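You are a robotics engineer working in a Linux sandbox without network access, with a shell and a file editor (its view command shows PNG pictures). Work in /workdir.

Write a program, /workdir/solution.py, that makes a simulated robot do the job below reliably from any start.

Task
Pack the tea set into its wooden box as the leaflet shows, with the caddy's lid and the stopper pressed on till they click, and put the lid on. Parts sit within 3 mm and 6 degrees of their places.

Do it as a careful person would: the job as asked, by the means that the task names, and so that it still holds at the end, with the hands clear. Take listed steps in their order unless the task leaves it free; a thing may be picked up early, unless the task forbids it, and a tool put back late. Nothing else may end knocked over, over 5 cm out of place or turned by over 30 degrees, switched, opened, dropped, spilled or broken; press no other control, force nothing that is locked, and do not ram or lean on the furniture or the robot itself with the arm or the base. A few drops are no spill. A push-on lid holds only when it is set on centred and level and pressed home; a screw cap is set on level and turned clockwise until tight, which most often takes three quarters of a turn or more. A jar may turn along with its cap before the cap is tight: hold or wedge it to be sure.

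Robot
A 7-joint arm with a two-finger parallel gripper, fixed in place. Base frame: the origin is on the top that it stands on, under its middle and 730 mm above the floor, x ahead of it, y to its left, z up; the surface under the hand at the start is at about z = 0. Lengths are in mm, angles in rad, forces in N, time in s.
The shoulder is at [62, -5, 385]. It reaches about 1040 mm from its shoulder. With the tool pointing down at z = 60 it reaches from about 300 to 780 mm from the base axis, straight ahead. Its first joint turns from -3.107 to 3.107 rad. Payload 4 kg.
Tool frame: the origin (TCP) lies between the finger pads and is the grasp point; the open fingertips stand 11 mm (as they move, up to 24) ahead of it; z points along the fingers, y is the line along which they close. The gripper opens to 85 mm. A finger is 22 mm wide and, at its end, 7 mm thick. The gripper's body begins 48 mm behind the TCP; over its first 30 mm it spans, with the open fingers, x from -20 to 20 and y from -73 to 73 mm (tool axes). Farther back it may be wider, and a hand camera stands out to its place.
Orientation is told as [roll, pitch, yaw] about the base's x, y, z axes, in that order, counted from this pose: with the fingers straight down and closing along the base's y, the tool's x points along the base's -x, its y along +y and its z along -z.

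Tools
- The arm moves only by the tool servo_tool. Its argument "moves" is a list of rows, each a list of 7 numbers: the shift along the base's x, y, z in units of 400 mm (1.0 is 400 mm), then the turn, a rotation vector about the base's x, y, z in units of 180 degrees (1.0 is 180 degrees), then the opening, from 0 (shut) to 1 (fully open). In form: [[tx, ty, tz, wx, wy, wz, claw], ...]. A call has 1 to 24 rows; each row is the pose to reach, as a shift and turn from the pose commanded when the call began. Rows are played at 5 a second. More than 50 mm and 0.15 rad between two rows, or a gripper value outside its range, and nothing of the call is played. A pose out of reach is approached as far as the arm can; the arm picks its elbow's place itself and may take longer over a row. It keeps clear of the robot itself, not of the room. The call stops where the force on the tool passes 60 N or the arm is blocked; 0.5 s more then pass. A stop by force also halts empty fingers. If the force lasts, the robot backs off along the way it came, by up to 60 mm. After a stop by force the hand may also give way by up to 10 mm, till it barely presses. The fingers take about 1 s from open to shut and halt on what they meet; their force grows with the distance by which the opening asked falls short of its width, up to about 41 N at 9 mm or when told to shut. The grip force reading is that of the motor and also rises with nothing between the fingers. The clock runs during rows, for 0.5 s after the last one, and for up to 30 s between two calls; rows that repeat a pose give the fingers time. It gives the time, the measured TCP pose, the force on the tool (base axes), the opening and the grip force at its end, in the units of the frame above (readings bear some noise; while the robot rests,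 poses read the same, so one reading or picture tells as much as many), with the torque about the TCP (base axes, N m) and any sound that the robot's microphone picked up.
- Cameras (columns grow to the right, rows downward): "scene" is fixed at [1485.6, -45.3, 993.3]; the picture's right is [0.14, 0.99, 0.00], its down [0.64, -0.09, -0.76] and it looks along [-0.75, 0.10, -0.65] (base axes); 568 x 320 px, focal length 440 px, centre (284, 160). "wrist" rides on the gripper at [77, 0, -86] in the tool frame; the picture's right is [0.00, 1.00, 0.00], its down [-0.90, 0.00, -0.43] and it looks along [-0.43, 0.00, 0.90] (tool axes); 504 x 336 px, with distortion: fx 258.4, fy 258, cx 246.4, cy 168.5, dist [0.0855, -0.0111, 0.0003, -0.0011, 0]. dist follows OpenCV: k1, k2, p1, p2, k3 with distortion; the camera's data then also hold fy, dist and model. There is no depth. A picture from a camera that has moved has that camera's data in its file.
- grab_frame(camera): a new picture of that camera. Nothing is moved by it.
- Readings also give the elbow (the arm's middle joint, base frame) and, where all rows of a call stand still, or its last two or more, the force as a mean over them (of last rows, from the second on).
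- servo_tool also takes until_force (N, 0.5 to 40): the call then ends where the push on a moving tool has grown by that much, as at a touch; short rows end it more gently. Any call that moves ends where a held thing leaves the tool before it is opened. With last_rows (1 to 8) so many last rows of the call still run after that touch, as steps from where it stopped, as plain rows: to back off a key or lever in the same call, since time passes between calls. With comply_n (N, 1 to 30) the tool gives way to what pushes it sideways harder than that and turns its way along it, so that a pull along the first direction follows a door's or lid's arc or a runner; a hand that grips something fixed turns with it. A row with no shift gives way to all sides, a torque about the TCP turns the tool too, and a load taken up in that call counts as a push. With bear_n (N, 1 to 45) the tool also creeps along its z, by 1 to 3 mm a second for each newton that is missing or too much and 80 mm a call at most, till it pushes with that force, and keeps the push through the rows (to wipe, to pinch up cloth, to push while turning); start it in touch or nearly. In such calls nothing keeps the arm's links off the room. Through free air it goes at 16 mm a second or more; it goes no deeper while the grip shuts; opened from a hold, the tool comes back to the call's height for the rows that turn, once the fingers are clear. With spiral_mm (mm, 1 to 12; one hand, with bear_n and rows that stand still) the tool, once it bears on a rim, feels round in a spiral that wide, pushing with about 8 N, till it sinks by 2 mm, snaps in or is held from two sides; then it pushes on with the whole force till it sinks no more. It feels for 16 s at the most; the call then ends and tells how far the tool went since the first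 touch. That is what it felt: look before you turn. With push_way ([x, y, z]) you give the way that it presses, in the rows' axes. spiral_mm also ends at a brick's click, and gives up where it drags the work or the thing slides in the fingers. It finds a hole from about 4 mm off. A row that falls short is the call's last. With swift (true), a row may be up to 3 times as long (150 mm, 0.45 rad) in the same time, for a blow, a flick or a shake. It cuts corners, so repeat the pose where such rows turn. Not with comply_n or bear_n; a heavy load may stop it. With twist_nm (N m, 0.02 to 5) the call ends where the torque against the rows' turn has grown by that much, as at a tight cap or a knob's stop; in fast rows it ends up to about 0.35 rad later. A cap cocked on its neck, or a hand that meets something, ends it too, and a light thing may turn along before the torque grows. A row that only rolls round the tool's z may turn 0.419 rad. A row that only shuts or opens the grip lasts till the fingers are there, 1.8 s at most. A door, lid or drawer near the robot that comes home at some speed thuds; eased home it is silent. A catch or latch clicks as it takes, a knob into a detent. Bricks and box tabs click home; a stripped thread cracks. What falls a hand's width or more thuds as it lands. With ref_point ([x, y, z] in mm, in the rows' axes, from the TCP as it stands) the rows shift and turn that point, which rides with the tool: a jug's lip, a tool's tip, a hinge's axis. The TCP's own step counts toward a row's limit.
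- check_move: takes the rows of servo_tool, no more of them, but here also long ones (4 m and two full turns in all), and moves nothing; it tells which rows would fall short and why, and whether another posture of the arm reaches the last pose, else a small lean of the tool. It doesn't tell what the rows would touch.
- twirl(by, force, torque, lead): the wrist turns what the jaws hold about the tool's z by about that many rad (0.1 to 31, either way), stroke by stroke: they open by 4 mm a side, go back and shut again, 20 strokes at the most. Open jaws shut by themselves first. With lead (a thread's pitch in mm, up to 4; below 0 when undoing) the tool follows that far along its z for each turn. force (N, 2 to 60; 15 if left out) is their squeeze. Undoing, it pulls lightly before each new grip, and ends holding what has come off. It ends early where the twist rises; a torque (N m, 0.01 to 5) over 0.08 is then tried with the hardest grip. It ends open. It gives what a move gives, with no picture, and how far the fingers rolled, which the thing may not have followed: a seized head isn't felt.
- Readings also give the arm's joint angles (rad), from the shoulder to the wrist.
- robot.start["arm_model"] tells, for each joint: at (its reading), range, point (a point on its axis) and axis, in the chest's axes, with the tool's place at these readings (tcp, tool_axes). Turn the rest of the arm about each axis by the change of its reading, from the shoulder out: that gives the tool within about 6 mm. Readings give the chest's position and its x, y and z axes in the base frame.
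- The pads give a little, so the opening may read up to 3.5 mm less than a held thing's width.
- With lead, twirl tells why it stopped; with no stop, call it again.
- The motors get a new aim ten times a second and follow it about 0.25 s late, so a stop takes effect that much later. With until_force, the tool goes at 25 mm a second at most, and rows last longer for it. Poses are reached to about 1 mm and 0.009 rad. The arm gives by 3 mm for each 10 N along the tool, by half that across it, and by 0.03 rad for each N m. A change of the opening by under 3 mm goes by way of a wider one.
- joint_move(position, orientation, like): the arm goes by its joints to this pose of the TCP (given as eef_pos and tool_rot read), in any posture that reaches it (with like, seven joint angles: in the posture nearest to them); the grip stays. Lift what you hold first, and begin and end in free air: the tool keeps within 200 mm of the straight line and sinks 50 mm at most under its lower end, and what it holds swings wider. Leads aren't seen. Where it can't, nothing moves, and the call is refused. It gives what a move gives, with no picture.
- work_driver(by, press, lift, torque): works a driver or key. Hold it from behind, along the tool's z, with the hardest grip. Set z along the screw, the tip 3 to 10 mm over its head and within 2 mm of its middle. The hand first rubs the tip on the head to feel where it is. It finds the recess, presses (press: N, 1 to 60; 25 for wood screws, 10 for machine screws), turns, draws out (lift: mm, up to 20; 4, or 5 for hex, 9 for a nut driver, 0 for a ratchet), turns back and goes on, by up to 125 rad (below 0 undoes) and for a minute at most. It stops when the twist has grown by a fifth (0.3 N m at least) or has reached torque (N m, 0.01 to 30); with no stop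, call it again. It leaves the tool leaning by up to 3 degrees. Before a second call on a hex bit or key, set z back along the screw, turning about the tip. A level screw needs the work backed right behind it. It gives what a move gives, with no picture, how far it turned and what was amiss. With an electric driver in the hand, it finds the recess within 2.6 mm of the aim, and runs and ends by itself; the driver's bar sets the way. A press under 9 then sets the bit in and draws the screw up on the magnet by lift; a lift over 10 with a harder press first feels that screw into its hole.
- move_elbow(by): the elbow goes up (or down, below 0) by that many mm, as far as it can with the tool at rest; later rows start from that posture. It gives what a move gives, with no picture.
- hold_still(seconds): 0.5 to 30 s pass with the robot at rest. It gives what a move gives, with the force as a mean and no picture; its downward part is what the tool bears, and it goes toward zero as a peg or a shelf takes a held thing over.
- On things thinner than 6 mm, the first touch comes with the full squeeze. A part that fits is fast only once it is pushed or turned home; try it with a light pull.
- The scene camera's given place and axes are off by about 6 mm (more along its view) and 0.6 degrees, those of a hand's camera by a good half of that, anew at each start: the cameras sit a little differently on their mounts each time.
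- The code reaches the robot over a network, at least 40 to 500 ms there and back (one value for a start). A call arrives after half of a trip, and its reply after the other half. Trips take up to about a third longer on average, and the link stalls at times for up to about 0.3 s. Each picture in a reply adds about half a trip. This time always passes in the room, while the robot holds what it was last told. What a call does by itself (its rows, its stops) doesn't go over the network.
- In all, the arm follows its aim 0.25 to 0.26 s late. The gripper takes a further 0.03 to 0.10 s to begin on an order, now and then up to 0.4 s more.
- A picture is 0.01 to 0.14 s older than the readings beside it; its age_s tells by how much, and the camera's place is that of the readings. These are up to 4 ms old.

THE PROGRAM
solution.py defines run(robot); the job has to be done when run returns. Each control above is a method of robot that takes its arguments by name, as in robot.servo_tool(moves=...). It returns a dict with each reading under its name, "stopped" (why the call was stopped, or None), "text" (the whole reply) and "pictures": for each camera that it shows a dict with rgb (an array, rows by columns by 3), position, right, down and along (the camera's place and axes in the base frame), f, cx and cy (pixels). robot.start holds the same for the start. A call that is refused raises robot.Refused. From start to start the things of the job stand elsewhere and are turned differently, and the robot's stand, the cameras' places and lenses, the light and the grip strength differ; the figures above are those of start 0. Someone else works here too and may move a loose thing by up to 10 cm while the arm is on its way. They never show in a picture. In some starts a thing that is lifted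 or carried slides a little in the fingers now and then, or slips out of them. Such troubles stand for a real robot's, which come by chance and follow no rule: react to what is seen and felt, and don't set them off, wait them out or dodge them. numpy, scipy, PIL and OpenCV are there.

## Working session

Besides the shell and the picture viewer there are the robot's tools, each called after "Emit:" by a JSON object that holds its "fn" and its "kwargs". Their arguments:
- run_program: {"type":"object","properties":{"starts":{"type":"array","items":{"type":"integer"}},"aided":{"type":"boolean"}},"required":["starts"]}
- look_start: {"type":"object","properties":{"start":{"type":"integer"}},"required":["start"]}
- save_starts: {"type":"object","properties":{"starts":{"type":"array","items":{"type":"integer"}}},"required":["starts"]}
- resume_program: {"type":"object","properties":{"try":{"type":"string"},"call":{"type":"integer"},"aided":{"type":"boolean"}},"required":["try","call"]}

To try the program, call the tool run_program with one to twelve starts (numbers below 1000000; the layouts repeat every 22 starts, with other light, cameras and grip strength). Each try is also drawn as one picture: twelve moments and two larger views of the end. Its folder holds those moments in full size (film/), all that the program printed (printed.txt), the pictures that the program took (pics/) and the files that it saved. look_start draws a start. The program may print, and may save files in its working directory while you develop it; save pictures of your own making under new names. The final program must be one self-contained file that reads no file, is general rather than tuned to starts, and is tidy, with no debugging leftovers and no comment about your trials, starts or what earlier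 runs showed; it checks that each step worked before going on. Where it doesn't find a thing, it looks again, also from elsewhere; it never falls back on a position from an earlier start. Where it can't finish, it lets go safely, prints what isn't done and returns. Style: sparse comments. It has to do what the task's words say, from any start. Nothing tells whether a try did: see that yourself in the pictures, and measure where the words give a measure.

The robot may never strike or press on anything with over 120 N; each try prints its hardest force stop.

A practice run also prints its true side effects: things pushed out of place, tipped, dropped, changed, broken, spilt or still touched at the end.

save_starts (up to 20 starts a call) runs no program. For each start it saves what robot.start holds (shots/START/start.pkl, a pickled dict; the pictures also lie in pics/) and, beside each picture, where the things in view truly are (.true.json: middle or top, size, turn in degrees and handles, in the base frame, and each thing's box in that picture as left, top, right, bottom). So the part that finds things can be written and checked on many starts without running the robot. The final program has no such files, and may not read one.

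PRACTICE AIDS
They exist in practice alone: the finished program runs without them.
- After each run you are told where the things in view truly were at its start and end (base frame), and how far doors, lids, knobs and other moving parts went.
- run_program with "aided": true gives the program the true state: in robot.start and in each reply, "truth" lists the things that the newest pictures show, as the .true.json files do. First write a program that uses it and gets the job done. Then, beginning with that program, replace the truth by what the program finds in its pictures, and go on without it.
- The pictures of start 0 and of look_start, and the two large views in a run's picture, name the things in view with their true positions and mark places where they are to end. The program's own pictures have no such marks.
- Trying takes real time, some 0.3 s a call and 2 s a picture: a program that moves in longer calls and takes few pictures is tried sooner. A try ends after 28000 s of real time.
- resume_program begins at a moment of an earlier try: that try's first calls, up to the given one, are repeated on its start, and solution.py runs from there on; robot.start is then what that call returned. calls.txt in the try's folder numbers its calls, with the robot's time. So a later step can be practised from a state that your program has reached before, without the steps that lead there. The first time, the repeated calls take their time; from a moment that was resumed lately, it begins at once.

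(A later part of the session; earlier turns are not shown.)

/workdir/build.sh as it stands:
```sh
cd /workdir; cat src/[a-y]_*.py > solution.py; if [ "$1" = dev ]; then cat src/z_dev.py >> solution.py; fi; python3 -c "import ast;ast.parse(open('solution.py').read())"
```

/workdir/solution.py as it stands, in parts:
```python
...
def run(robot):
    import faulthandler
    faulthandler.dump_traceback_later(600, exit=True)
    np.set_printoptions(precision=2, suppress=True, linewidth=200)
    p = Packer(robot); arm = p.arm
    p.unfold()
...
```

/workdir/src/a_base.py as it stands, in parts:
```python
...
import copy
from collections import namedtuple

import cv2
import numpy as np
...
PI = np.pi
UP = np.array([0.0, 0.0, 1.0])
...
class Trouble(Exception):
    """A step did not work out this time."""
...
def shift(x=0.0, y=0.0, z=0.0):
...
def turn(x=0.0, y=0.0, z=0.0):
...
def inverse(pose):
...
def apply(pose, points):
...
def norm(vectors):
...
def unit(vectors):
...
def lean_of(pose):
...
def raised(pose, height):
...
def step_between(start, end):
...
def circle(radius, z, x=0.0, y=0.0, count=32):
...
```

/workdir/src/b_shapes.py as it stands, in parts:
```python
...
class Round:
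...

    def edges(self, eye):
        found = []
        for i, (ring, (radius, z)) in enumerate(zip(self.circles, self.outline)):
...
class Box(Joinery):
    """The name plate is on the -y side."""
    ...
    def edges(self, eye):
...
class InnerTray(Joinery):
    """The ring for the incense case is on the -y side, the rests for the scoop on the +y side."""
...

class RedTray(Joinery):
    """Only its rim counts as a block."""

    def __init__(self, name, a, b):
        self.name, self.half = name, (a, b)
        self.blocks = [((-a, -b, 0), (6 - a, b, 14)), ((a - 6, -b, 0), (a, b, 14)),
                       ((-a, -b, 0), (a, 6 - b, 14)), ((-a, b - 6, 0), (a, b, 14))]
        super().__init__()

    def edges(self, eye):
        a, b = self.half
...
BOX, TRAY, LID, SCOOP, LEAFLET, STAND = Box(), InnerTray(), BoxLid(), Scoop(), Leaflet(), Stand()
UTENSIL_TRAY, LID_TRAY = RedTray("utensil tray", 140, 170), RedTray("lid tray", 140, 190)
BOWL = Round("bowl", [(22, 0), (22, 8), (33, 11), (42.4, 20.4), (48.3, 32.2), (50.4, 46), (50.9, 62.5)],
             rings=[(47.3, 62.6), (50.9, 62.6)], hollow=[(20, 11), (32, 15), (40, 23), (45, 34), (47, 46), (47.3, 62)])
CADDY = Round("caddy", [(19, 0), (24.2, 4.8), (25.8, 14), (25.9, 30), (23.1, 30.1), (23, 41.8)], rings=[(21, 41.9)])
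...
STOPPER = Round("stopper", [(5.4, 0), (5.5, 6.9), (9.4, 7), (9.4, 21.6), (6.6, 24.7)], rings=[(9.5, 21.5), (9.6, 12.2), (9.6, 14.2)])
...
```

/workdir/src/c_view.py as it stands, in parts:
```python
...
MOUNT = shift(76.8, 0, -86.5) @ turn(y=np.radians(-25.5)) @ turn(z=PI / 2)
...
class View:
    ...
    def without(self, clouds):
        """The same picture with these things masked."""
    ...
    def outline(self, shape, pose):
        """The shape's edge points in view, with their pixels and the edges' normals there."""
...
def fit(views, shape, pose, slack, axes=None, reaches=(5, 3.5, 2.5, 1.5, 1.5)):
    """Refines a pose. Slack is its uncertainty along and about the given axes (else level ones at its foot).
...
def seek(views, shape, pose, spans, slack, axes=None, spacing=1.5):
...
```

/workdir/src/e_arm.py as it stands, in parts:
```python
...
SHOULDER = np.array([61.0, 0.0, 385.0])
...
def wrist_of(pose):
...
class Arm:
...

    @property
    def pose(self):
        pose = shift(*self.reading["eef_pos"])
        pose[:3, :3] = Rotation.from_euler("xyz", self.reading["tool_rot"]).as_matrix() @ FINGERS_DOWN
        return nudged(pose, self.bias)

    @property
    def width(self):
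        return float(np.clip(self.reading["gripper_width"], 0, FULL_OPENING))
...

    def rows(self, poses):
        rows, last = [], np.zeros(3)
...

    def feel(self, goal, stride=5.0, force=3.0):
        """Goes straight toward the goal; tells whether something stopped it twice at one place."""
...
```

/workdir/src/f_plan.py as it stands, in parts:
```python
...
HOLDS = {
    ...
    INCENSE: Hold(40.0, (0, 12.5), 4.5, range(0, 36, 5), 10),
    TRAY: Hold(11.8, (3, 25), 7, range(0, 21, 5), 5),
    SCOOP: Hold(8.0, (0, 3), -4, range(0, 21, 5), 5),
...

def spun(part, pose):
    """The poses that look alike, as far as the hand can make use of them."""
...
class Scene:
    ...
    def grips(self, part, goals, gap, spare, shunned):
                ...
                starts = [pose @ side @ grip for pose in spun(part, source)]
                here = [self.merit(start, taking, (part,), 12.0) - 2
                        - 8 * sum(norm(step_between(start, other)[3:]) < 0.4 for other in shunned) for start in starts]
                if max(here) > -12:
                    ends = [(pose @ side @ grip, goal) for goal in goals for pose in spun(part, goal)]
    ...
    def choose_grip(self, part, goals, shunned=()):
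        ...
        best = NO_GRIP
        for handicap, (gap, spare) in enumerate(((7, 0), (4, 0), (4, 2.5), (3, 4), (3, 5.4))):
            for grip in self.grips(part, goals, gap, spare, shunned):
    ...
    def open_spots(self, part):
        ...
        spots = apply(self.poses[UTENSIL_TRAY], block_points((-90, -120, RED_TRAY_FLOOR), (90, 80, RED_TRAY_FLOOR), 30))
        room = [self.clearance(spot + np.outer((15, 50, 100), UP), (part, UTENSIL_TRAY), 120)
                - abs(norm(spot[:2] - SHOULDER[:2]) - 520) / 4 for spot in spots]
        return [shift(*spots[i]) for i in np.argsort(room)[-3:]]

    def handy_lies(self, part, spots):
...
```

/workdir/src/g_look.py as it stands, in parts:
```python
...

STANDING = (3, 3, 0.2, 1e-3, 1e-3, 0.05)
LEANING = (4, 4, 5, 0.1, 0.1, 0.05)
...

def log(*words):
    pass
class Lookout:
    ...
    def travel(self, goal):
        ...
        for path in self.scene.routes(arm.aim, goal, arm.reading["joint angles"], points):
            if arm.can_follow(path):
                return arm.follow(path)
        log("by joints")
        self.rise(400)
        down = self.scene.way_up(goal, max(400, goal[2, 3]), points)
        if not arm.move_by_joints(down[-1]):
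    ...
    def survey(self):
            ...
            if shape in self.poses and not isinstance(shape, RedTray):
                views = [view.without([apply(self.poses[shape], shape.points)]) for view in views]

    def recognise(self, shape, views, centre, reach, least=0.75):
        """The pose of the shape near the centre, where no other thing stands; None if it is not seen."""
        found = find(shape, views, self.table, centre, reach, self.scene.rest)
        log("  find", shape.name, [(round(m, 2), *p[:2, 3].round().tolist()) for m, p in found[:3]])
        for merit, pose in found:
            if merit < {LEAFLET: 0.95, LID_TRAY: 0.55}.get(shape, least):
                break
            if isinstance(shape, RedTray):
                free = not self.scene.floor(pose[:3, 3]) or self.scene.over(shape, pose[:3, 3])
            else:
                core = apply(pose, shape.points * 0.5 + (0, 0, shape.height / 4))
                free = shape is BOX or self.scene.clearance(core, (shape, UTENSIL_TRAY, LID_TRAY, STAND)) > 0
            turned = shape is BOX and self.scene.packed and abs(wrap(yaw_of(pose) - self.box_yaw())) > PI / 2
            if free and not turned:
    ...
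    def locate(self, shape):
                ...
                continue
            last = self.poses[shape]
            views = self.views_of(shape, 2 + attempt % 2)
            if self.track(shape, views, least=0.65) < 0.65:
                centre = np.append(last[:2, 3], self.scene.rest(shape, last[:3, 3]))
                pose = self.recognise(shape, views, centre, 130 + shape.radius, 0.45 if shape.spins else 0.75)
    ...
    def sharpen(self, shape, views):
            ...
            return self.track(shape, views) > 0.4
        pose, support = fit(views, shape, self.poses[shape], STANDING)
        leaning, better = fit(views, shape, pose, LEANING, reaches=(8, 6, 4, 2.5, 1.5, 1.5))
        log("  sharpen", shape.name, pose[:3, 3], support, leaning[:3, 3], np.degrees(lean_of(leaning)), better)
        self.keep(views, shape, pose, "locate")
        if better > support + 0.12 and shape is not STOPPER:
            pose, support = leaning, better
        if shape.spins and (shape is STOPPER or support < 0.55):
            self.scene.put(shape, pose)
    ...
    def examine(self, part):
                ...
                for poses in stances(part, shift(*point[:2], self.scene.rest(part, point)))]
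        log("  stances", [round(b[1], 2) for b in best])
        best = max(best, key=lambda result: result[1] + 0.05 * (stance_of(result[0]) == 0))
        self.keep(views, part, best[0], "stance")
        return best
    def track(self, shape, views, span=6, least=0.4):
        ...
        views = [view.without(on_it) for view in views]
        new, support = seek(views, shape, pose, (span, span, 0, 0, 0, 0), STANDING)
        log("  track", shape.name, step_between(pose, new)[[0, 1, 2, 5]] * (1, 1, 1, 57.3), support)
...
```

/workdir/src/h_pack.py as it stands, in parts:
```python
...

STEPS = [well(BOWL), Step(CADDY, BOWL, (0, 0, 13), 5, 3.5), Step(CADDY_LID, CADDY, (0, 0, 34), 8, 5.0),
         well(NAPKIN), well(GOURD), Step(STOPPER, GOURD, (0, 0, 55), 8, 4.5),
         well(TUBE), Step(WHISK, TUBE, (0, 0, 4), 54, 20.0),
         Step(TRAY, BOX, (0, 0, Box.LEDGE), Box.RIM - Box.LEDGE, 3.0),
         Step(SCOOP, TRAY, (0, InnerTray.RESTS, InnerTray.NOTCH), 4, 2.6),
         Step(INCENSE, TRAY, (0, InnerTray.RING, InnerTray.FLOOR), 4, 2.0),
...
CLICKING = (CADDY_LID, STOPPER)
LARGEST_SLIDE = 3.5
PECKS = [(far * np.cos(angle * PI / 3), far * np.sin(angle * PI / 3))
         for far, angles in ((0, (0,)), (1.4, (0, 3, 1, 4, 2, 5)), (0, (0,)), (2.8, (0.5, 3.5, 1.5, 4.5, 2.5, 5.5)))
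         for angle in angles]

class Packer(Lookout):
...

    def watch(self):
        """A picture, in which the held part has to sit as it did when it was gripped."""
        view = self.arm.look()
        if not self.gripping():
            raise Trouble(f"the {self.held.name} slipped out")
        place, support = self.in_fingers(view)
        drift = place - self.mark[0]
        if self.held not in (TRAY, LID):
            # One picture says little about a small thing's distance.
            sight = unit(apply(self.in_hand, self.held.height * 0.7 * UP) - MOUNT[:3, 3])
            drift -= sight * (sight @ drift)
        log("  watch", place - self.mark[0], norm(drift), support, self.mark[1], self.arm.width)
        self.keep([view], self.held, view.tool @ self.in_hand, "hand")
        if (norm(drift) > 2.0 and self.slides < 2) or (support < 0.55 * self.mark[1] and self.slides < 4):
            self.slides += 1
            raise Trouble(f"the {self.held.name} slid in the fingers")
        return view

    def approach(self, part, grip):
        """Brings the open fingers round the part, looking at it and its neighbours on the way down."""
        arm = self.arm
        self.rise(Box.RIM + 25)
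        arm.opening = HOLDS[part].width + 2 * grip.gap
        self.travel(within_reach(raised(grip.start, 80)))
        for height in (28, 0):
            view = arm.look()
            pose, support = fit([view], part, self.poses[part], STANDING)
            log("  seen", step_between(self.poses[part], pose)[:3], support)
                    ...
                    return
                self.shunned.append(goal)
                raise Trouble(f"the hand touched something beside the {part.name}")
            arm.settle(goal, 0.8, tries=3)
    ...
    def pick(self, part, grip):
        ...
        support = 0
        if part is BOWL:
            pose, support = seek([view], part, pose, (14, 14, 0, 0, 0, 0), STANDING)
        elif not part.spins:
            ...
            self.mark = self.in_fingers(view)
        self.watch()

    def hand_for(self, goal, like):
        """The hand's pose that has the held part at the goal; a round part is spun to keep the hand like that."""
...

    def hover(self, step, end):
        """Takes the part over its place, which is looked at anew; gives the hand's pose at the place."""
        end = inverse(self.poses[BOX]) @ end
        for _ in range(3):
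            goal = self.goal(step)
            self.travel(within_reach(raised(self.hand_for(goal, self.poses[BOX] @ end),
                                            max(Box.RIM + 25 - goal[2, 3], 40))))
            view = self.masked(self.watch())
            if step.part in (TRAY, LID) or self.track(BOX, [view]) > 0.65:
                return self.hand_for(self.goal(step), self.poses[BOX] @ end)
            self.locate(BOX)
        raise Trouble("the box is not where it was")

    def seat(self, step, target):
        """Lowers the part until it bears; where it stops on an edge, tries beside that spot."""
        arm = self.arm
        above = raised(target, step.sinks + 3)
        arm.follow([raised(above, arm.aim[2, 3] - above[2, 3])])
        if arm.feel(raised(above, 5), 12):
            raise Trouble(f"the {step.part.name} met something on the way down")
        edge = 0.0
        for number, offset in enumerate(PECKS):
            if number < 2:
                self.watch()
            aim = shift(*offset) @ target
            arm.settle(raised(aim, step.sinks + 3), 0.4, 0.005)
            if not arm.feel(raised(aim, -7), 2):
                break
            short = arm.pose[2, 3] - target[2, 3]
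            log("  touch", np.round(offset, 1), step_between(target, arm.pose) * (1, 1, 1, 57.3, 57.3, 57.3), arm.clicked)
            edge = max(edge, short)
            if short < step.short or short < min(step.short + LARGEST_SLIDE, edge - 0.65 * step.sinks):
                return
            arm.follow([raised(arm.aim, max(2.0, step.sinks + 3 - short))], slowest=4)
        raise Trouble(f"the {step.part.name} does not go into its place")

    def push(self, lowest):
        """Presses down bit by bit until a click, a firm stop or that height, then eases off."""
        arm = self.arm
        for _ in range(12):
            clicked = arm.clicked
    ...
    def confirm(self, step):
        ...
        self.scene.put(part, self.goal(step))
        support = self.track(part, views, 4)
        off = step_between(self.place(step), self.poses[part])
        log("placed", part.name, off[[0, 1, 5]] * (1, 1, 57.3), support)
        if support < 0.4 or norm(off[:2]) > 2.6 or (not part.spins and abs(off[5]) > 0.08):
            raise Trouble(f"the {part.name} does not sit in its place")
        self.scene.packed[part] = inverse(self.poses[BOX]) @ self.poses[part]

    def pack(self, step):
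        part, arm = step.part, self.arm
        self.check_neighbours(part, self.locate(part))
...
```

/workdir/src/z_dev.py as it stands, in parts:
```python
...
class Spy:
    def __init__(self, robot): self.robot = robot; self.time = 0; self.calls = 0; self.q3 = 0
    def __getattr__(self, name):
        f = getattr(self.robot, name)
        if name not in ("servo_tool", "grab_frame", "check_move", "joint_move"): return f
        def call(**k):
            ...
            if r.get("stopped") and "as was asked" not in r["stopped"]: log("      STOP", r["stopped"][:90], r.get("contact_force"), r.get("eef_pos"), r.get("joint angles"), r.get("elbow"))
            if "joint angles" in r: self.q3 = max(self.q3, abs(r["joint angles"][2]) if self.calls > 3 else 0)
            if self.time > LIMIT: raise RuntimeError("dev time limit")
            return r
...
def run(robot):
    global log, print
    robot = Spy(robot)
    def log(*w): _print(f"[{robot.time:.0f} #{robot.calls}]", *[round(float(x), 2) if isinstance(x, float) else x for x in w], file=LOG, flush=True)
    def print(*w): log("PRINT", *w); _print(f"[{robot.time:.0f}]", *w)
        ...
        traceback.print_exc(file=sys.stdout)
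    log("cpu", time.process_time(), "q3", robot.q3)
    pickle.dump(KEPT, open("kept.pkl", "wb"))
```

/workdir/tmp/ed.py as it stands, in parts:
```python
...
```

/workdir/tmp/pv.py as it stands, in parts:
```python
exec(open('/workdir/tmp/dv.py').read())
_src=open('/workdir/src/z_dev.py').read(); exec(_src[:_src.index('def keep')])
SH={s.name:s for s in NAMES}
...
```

```bash
cd /workdir
python3 - <<'EOF'
exec(open('/workdir/tmp/ed.py').read())
# shapes
between('b_shapes.py','class RedTray','    def edges(self, eye):\n        a, b = self.half','''class RedTray(Joinery):
    """Only its rim and its fittings count as blocks."""

    def __init__(self, name, a, b, fittings=()):
        self.name, self.half = name, (a, b)
        self.blocks = [((-a, -b, 0), (6 - a, b, 14)), ((a - 6, -b, 0), (a, b, 14)),
                       ((-a, -b, 0), (a, 6 - b, 14)), ((-a, b - 6, 0), (a, b, 14)), *fittings]
        super().__init__()

''')
sub('b_shapes.py','''UTENSIL_TRAY, LID_TRAY = RedTray("utensil tray", 140, 170), RedTray("lid tray", 140, 190)
''','''LID_TRAY = RedTray("lid tray", 140, 190)
# The rests for the scoop are at its +y end, a small ring is at the other.
UTENSIL_TRAY = RedTray("utensil tray", 140, 170, [((-49, 118, 0), (-41, 142, 15)), ((41, 118, 0), (49, 142, 15)),
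                                                  ((85, -125, 0), (105, -105, 14))])
''')
# arm
sub('e_arm.py','''    def rows(self, poses):''','''    @property
    def elbow_swing(self):
        """How far the elbow has swung down sideways, about the line from the shoulder to the wrist."""
        axis = unit(wrist_of(self.pose) - SHOULDER)
        elbow, top = (unit(way - axis * (axis @ way)) for way in (self.reading["elbow"] - SHOULDER, UP))
        return np.arccos(np.clip(elbow @ top, -1, 1))

    def rows(self, poses):''',
'''    def feel(self, goal''','''    def cruise(self, path):
        """Follows a long path in legs and keeps the elbow on top; gives up where it stays low."""
        turning = sum(norm(step_between(a, b)[3:]) for a, b in zip(path, path[1:]))
        for leg in np.array_split(path, int(turning / 1.8) + 1):
            if self.elbow_swing > 1.0:
                return False
            self.follow(leg)
            if self.elbow_swing > 0.3:
                with suppress(self.robot.Refused):
                    self.reading = self.robot.move_elbow(by=300)
        return True

    def feel(self, goal''')
sub('a_base.py','from collections import namedtuple\n','from collections import namedtuple\nfrom contextlib import suppress\n')
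# plan
sub('f_plan.py','TRAY: Hold(11.8, (3, 25), 7,','TRAY: Hold(11.8, (3, 25), 9.5,',
'''                here = [self.merit(start, taking, (part,), 12.0) - 2
                        - 8 * sum(norm(step_between(start, other)[3:]) < 0.4 for other in shunned) for start in starts]
''','''                here = [self.merit(start, taking, (part,), 12.0) - 2 - dislike(start, gap, shunned) for start in starts]
''',
'''def spun(part, pose):''','''def dislike(start, gap, shunned):
    """The handicap of a grip for being like those that failed."""
    steps = [(step_between(start, other.start), other.gap) for other in shunned]
    return min(10, sum(7 if gap >= other_gap and step[2] > -1.5 else 2.5
                       for step, other_gap in steps if norm(step[3:]) < 0.4))


def spun(part, pose):''',
'''        room = [self.clearance(spot + np.outer((15, 50, 100), UP), (part, UTENSIL_TRAY), 120)
                - abs(norm(spot[:2] - SHOULDER[:2]) - 520) / 4 for spot in spots]
        return [shift(*spots[i]) for i in np.argsort(room)[-3:]]''','''        room = [self.clearance(spot + np.outer((15, 50, 100), UP), (part, UTENSIL_TRAY), 120)
                - abs(norm(spot[:2] - SHOULDER[:2]) - 520) / 4 - 5 * (45 - self.clearance(spot[None], (part,), 45))
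                for spot in spots]
        return [shift(*spots[i]) for i in np.argsort(room)[-3:]]''')
# look
sub('g_look.py','STANDING = (3, 3, 0.2, 1e-3, 1e-3, 0.05)','STANDING = (3, 3, 0.01, 1e-3, 1e-3, 0.05)',
'''            if arm.can_follow(path):
                return arm.follow(path)
''','''            if arm.can_follow(path):
                if arm.cruise(path):
                    return
                break
''',
'''def log(*words):''','''def loosened(views, shape, pose, support):
    """The pose with its support, or one at another height or lean if the pictures clearly prefer that."""
    other, better = seek(views, shape, pose, (3, 3, 9, 0, 0, 0), LEANING, spacing=2.0)
    other, better = max((other, better), fit(views, shape, pose, LEANING, reaches=(8, 6, 4, 2.5, 1.5, 1.5)),
                        key=lambda result: result[1])
    log("  loosened", shape.name, pose[:3, 3], support, other[:3, 3], np.degrees(lean_of(other)), better)
    return (other, better) if better > support + 0.12 else (pose, support)


def log(*words):''',
'''                views = [view.without([apply(self.poses[shape], shape.points)]) for view in views]
''','''                views = [view.without([apply(self.poses[shape], shape.points)]) for view in views]
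        if SCOOP in self.poses and UTENSIL_TRAY in self.poses:
            if apply(inverse(self.poses[UTENSIL_TRAY]), self.poses[SCOOP][:3, 3])[1] < 0:
                self.poses[UTENSIL_TRAY] = self.poses[UTENSIL_TRAY] @ turn(z=PI)
        for part in HOLDS:
            self.lay_flat(part)

    def lay_flat(self, part):
        """Puts a part that is noted as upright at the height of what it stands on."""
        pose = self.poses.get(part)
        if pose is not None and lean_of(pose) < 0.01:
            self.poses[part] = raised(pose, self.scene.rest(part, pose[:3, 3]) - pose[2, 3])
''',
'''                free = shape is BOX or self.scene.clearance(core, (shape, UTENSIL_TRAY, LID_TRAY, STAND)) > 0
''','''                free = (shape is BOX or norm(pose[:2, 3] - centre[:2]) < 15
                        or self.scene.clearance(core, (shape, UTENSIL_TRAY, LID_TRAY, STAND)) > 0)
''',
'''            last = self.poses[shape]
            views = self.views_of(shape, 2 + attempt % 2)
            if self.track(shape, views, least=0.65) < 0.65:
''','''            self.lay_flat(shape)
            last = self.poses[shape]
            views = self.views_of(shape, 2 + attempt % 2)
            least = 0.45 if shape in HOLDS and self.scene.over(BOX, last[:3, 3]) else 0.65
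            if self.track(shape, views, least=least) < least:
''')
between('g_look.py','        pose, support = fit(views, shape, self.poses[shape], STANDING)\n        leaning','        if shape.spins and (shape is STOPPER','''        pose, support = fit(views, shape, self.poses[shape], STANDING)
        self.keep(views, shape, pose, "locate")
        if shape is not STOPPER:
            pose, support = loosened(views, shape, pose, support)
''')
sub('g_look.py','''        log("  stances", [round(b[1], 2) for b in best])
''','''        log("  stances", [round(b[1], 2) for b in best])
        best = [loosened(views, part, pose, support) for pose, support in best]
''')
EOF
sed -n '/def examine/,/def track/p' src/g_look.py
```

```text
    def examine(self, part):
        """Tells from slanting views which way up a round part is."""
        views = self.views_of(part, 3, close=True)
        point = apply(self.poses[part], part.height / 2 * UP)
        span = 0.35 * part.height
        best = [max((seek(views, part, pose, (span, span, 0, 0, 0, 0.15 * (stance_of(pose) == 1)),
                          (3, 3, 0.3, 0.01, 0.01, 0.15), shift(*point[:2]), spacing=2.5)
                     for pose in poses), key=lambda result: result[1])
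                for poses in stances(part, shift(*point[:2], self.scene.rest(part, point)))]
        log("  stances", [round(b[1], 2) for b in best])
        best = [loosened(views, part, pose, support) for pose, support in best]
        best = max(best, key=lambda result: result[1] + 0.05 * (stance_of(result[0]) == 0))
        self.keep(views, part, best[0], "stance")
        return best

    def track(self, shape, views, span=6, least=0.4):
```

```bash
cd /workdir && python3 - <<'EOF'
exec(open('/workdir/tmp/ed.py').read())
sub('f_plan.py','(3, 4), (3, 5.4))','(3, 4), (3, 4.8), (3, 5.6))')
sub('h_pack.py','Step(CADDY, BOWL, (0, 0, 13), 5, 3.5)','Step(CADDY, BOWL, (0, 0, 13), 5, 9.0)',
'Box.RIM - Box.LEDGE, 3.0)','Box.RIM - Box.LEDGE, 8.0)',
'(0, InnerTray.RESTS, InnerTray.NOTCH)','(-0.5, InnerTray.RESTS, InnerTray.NOTCH)',
'''LARGEST_SLIDE = 3.5
''','''LARGE = (BOWL, TRAY, LID)
LARGEST_SLIDE = 3.5
''',
'''         for far, angles in ((0, (0,)), (1.4, (0, 3, 1, 4, 2, 5)), (0, (0,)), (2.8, (0.5, 3.5, 1.5, 4.5, 2.5, 5.5)))
''','''         for far, angles in ((0, (0,)), (1.4, (0, 3, 1, 4, 2, 5)), (0, (0,)), (2.8, (0.5, 3.5, 1.5)), (0, (0,)),
                             (2.8, (4.5, 2.5, 5.5)), (0, (0,)))
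''',
'''                self.shunned.append(goal)
''','''                self.shunned.append(grip)
''')
between('h_pack.py','    def watch(self):','    def approach(','''    def watch(self):
        """A picture, which tells how a large part sits in the fingers now and whether a small one has slid."""
        view = self.arm.look()
        if not self.gripping():
            raise Trouble(f"the {self.held.name} slipped out")
        if self.held in LARGE:
            spans = (8, 0, 7, 0, 0.15, 0) if self.held is BOWL else (0, 0, 8, 0, 0.05, 0)
            sway = 0.03 if self.held is BOWL else 1e-3
            pose, support = seek([view], self.held, view.tool @ self.in_hand, spans,
                                 (3, 1, 3, sway, 0.05, sway / 3), view.tool)
            log("  watch", step_between(view.tool @ self.in_hand, pose) * (1, 1, 1, 57.3, 57.3, 57.3), support)
            slid = support < 0.5
            if not slid:
                self.in_hand = inverse(view.tool) @ pose
        else:
            place, support = self.in_fingers(view)
            sight = unit(apply(self.in_hand, self.held.height * 0.7 * UP) - MOUNT[:3, 3])
            drift = norm(np.cross(place - self.mark[0], sight))
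            log("  watch", place - self.mark[0], drift, support, self.mark[1], self.arm.width)
            slid = (drift > 2.0 and self.slides < 2) or support < 0.55 * self.mark[1]
        self.keep([view], self.held, view.tool @ self.in_hand, "hand")
        if slid and self.slides < 4:
            self.slides += 1
            raise Trouble(f"the {self.held.name} slid in the fingers")
        return view

''')
between('h_pack.py','''        if part is BOWL:
            view = arm.look()''','''        self.watch()

    def hand_for''','')
between('h_pack.py','    def hover(','    def push(','''    def hover(self, step, end):
        """Takes the part over its place, which is looked at anew; gives the hand's pose at the place."""
        end = inverse(self.poses[BOX]) @ end
        for _ in range(4):
            goal, box = self.goal(step), self.poses[BOX]
            self.travel(within_reach(raised(self.hand_for(goal, box @ end), max(Box.RIM + 25 - goal[2, 3], 40))))
            view = self.masked(self.watch())
            if step.part in (TRAY, LID) or self.box_stays(view):
                return self.hand_for(self.goal(step), self.poses[BOX] @ end)
            self.locate(BOX)
        raise Trouble("the box is not where it was")

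    def box_stays(self, view):
        pose, support = fit([self.unpacked(BOX, view)], BOX, self.poses[BOX], STANDING)
        log("  box", step_between(self.poses[BOX], pose)[[0, 1, 5]] * (1, 1, 57.3), support)
        self.keep([view], BOX, pose, "box")
        if support < 0.6 or norm(step_between(self.poses[BOX], pose)[:2]) > 2.5:
            return False
        self.scene.put(BOX, pose)
        return True

    def seat(self, step, target):
        """Lowers the part until it bears; where it stops on an edge, tries beside that spot.

        A part that has slid down in the fingers stops short too, but clearly below the edge.
        """
        arm, clear = self.arm, step.sinks + 9
        arm.follow([raised(target, arm.aim[2, 3] - target[2, 3])])
        if arm.feel(raised(target, clear + 3), 12):
            raise Trouble(f"the {step.part.name} met something on the way down")
        edge = 0.0
        for number, offset in enumerate(PECKS):
            if number < 2 or step.part in LARGE:
                self.watch()
                target = self.hand_for(self.goal(step), target)
            aim = shift(*offset) @ target
            arm.settle(raised(aim, clear), 0.4, 0.005)
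            if not arm.feel(raised(aim, -7), 2):
                break
            short = arm.pose[2, 3] - target[2, 3]
            log("  touch", np.round(offset, 1), step_between(target, arm.pose) * (1, 1, 1, 57.3, 57.3, 57.3), arm.clicked)
            edge = max(edge, short)
            if short < step.short or short < min(step.short + LARGEST_SLIDE, edge - 0.65 * step.sinks):
                return
            arm.follow([raised(arm.aim, max(2.0, clear - short))], slowest=4)
        raise Trouble(f"the {step.part.name} does not go into its place")

''')
sub('h_pack.py','''        support = self.track(part, views, 4)
        off = step_between(self.place(step), self.poses[part])
        log("placed", part.name, off[[0, 1, 5]] * (1, 1, 57.3), support)
        if support < 0.4 or norm(off[:2]) > 2.6 or (not part.spins and abs(off[5]) > 0.08):
            raise''','''        support = self.track(part, views, 4)
        pose, better = loosened(views, part, self.poses[part], support)
        if pose[2, 3] > self.poses[part][2, 3] + 4.2 or lean_of(pose) > 0.12:
            self.scene.put(part, pose)
        off = step_between(self.place(step), self.poses[part])
        log("placed", part.name, off * (1, 1, 1, 57.3, 57.3, 57.3), support)
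        turned = norm(off[3:5] if part.spins else off[3:])
        if better < 0.4 or norm(off[:2]) > (3.2 if part is SCOOP else 2.7) or off[2] > 3 or turned > 0.08:
            raise''')
between('g_look.py','    def track(self','        new, support = seek(','''    def unpacked(self, shape, view):
        """The view with what is packed in the box or the inner tray masked."""
        return view.without([apply(self.poses[part], part.points) for part in self.scene.packed
                             if shape in (BOX, TRAY) and self.poses[part][2, 3] > self.poses[shape][2, 3] + 1])

    def track(self, shape, views, span=6, least=0.4):
        """Corrects a pose that may be a little off, if the pictures bear it out; tells how well they do."""
        pose, views = self.poses[shape], [self.unpacked(shape, view) for view in views]
''')
s=open('/workdir/src/z_dev.py').read()
s=s.replace('"check_move", "joint_move")','"check_move", "joint_move", "move_elbow")').replace('self.q3 = 0','self.q3 = 1000')
s=s.replace('''            if "joint angles" in r: self.q3 = max(self.q3, abs(r["joint angles"][2]) if self.calls > 3 else 0)
''','''            if "elbow" in r and self.calls > 3:
                self.q3 = min(self.q3, r["elbow"][2])
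                if r["elbow"][2] < 480: log("      ELBOW", r["elbow"], r["joint angles"])
''').replace('''    robot = Spy(robot)
''','''    import faulthandler
    faulthandler.dump_traceback_later(3600, exit=True)
    robot = Spy(robot)
''').replace('"q3", robot.q3','"lowest elbow", robot.q3')
open('/workdir/src/z_dev.py','w').write(s)
EOF
sh build.sh dev; sed -n '/def pick/,/def hand_for/p' src/h_pack.py; cat > tmp/bx.py <<'EOF'
exec(open('/workdir/tmp/pv.py').read())
K=kept('019_start3')
k=[k for k in K if k['tag']=='track' and k['shape'] is BOX and abs(k['time']-207)<1.5][0]
h=[k for k in K if k['tag']=='hand' and abs(k['time']-207)<1.5][0]
prev=[k for k in K if k['tag']=='track' and k['shape'] is BOX and k['time']<200][-1]
v=V(k).without([apply(h['pose'],CADDY.points),apply(prev['pose']@shift(-51,0,8),BOWL.points)])
p,s=fit([v],BOX,prev['pose'],STANDING); print(step_between(prev['pose'],p),s)
ims=[]
for pose in (p,k['pose']):
    im=cv2.resize(k['pic']['rgb'],None,fx=2,fy=2,interpolation=cv2.INTER_CUBIC)
    pts,pix,n=v.outline(BOX,pose)
    for q in pix: cv2.circle(im,tuple(((q+.5)*2).astype(int).tolist()),2,(0,0,255),-1)
    ims.append(im)
cv2.imwrite('/workdir/tmp/m.png',np.hstack(ims)[...,::-1])
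EOF
python3 tmp/bx.py; sh tmp/lg.sh 019_start3 125 180 | grep "box\|touch"
```

```text
    def pick(self, part, grip):
        arm = self.arm
        if grip.merit < -9:
            raise Trouble(f"the hand has no room to take the {part.name}")
        log("grip", part.name, grip.merit, grip.gap, np.degrees([heading_of(grip.start), heading_of(grip.end), np.arccos(-grip.start[2, 2])]))
        self.approach(part, grip)
        arm.set_opening(0)
        view = arm.look()
        pose, across = self.poses[part], view.tool[:3, 1]
        pose = shift(*across * (across @ (view.tool - grip.start)[:3, 3])) @ pose
        support = 0
        if part is BOWL:
            pose, support = seek([view], part, pose, (14, 14, 0, 0, 0, 0), STANDING)
        elif not part.spins:
            pose, support = fit([view], part, pose, STANDING)
        log("  gripped", arm.width, arm.reading["finger_force"], step_between(self.poses[part], pose)[[0, 1, 5]] * (1, 1, 57.3), support)
        self.keep([view], part, pose, "gripped")
        del self.poses[part]
        self.held, self.in_hand, self.origin = part, inverse(view.tool) @ pose, pose
        if not self.gripping():
            self.release(pose)
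            raise Trouble(f"the fingers missed the {part.name}")
        self.mark = self.in_fingers(view)
        arm.follow([raised(arm.aim, 16)], slowest=4)
        self.watch()

    def hand_for(self, goal, like):
[ 0.32 -0.1   0.   -0.    0.    0.  ] 0.8363636136054993
[146 #91] track box [ 0.26 -0.05 -0.03 0.03] 0.98
[160 #101] touch [0. 0.] [ 0.44 -0.1 0.92 0.08 0.12 0. ] False
[172 #110] track box [-0.4 0.11 -0.07 -0.08] 0.86
```

View /workdir/tmp/m.png

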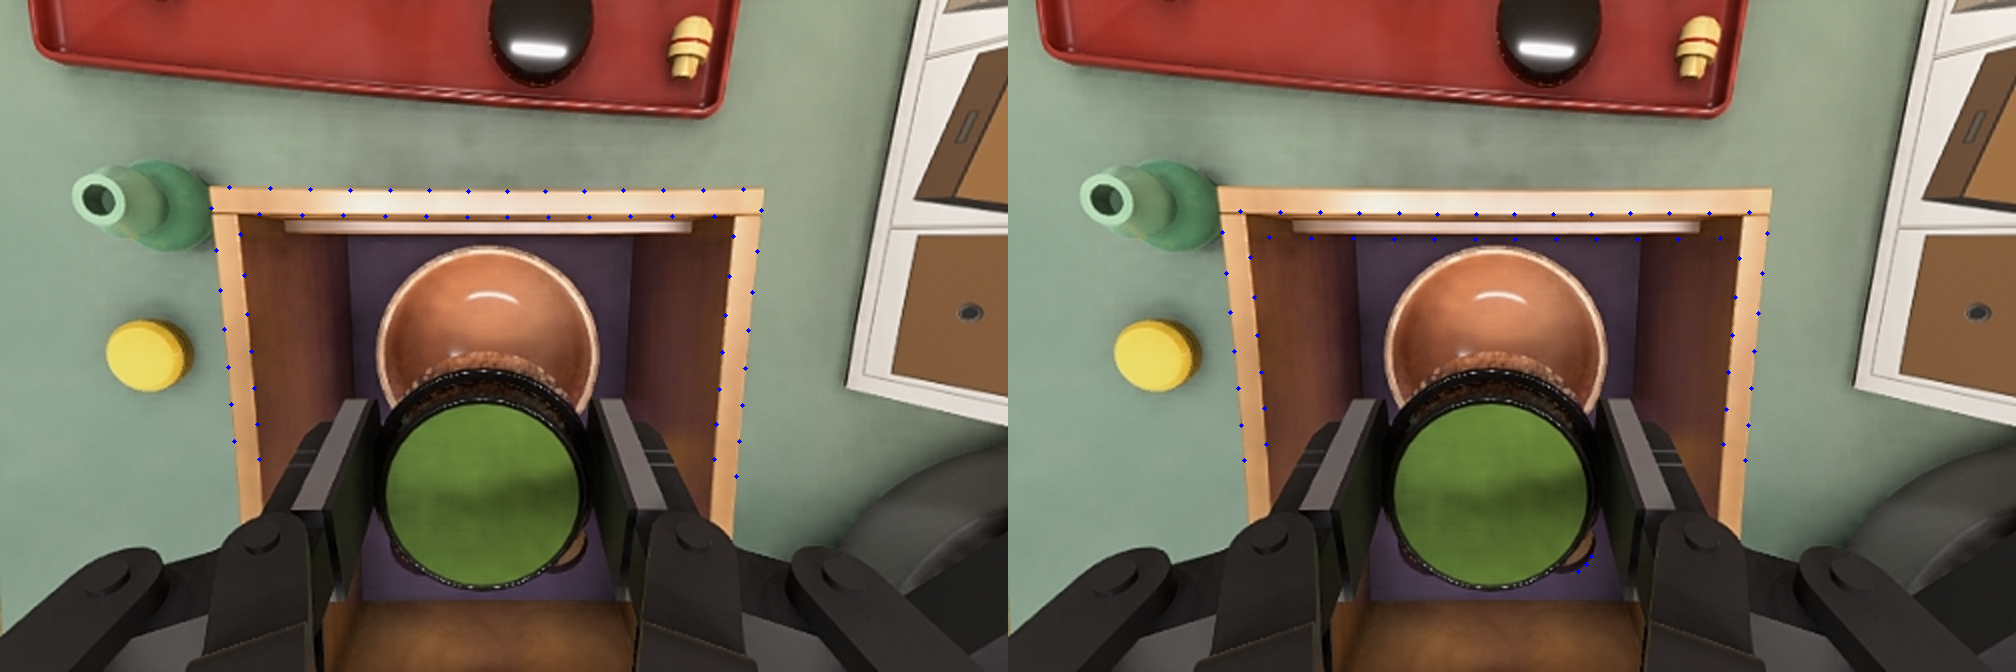

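```bash
cd /workdir && python3 - <<'EOF'
exec(open('/workdir/tmp/ed.py').read())
sub('h_pack.py','''        end = inverse(self.poses[BOX]) @ end
        for _ in range(4):''','''        end, sure = inverse(self.poses[BOX]) @ end, step.part in (TRAY, LID)
        for _ in range(4):''',
'''            if step.part in (TRAY, LID) or self.box_stays(view):''','''            if sure or self.box_stays(view):''',
'''            self.locate(BOX)
        raise Trouble("the box is not where it was")''','''            self.locate(BOX)
            sure = norm(step_between(box, self.poses[BOX])[:2]) < 2.5
        raise Trouble("the box is not where it was")''',
'if support < 0.6 or norm(step_between(self.poses[BOX], pose)','if support < 0.7 or norm(step_between(self.poses[BOX], pose)')
EOF
sh build.sh dev; cat tmp/t5.py; python3 -m pyflakes solution.py 2>&1 | head
```

```text
exec(open('/workdir/tmp/k.py').read().split("if __name__")[0])
_src=open('/workdir/src/z_dev.py').read(); exec(_src[:_src.index('def keep')])
import time
for f in sorted(glob.glob('/workdir/runs/01[67]_*/kept.pkl'),key=lambda f:int(f.split('start')[1].split('/')[0])):
    st=int(f.split('start')[1].split('/')[0])
    if str(st) not in sys.argv[1].split(','): continue
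    K=pickle.load(open(f,'rb')); T=truth_poses(K[-1]['truth'].values())
    p=Packer.__new__(Packer); p.scene=Scene(); p.poses=p.scene.poses; p.poses.update(T); out=[]; t0=time.time()
    for step in STEPS:
        goal=p.goal(step); goals=[goal,goal@turn(z=PI)] if step.part is LID else [goal]
        if step.part is STOPPER and st in (1,3,14,15):
            c=p.poses[STOPPER]
            p.poses[STOPPER]=stances(STOPPER,c)[2][0] if st>3 else c@shift(z=9.4)@turn(z=np.radians(0))@turn(y=PI/2)@shift(z=-12.4)
            if st<4: p.poses[STOPPER]=shift(*c[:3,3])@shift(z=9.4)@turn(z=np.radians({1:-135,3:-44}[st]))@turn(y=PI/2)@shift(z=-12.4)
            for _ in range(4):
                stance=stance_of(p.poses[STOPPER])
                if stance==0: break
                spots=p.scene.open_spots(STOPPER)
                g=p.scene.choose_grip(STOPPER,spots) if stance==1 else NO_GRIP
                if g.merit<1: g=max(g,p.scene.choose_grip(STOPPER,p.scene.handy_lies(STOPPER,spots)),key=lambda g:g.merit)
                if g.start is None: out.append('NOGRIP'); break
                out.append(f"<{stance}->{stance_of(g.goal)} {g.merit:.1f} g{g.gap} t{np.degrees(np.arccos(-g.start[2,2])):.0f},{np.degrees(np.arccos(-g.end[2,2])):.0f}>"); p.poses[STOPPER]=g.goal
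        g=p.scene.choose_grip(step.part,goals)
        out.append(f"{g.merit:.1f}"+('' if g.gap==7 else f"(g{g.gap})"))
        p.poses[step.part]=goal
    print(st,*out,'t',round(time.time()-t0),flush=True)
python3.13: No module named pyflakes
```

```bash
cd /workdir && (OMP_NUM_THREADS=1 timeout 280 python3 tmp/t5.py 0,1,2,3,4,5,6,7,8,9,10 > tmp/o1.txt 2>&1 & OMP_NUM_THREADS=1 timeout 280 python3 tmp/t5.py 11,12,13,14,15,16,17,18,19,20,21 > tmp/o2.txt 2>&1; wait); cat tmp/o1.txt tmp/o2.txt
```

```text
0 9.8 5.5 4.6 2.8 8.3 2.7 3.2 8.5 9.5 3.9 6.2 9.7 t 56
1 9.7 5.6 6.5 1.9 7.3 <1->1 3.7 g4 t25,25> <1->0 9.4 g7 t30,60> 1.0 3.4 8.6 9.5 4.1 6.8 9.7 t 58
2 9.8 5.4 7.1 2.0 7.4 0.1 3.3 8.6 9.5 4.1 6.8 9.7 t 59
3 9.2 5.4 6.9 1.7 7.8 <1->0 -1.2 g7 t35,55> 1.6 0.7 7.8 9.5 2.9 6.8 9.7 t 65
11 9.8 5.7 7.1 2.2 6.9 0.7 3.3 8.6 9.5 4.1 6.8 9.7 t 54
12 9.6 5.7 7.1 2.5 8.6 2.4 1.5 6.9 9.7 4.2 6.5 9.7 t 48
13 9.8 5.7 7.1 2.2 6.5 0.2 3.3 8.6 9.6 4.1 6.7 9.6 t 49
14 9.6 5.2 7.1 2.2 8.0 <2->1 9.6 g7 t35,55> <1->0 9.6 g7 t30,60> 2.2 1.6 7.0 9.7 4.3 6.5 9.7 t 58
15 9.6 5.7 6.2 2.2 6.6 <2->1 9.5 g7 t35,55> <1->0 9.6 g7 t35,55> 0.4 3.3 8.6 9.5 4.1 6.7 9.7 t 49
```

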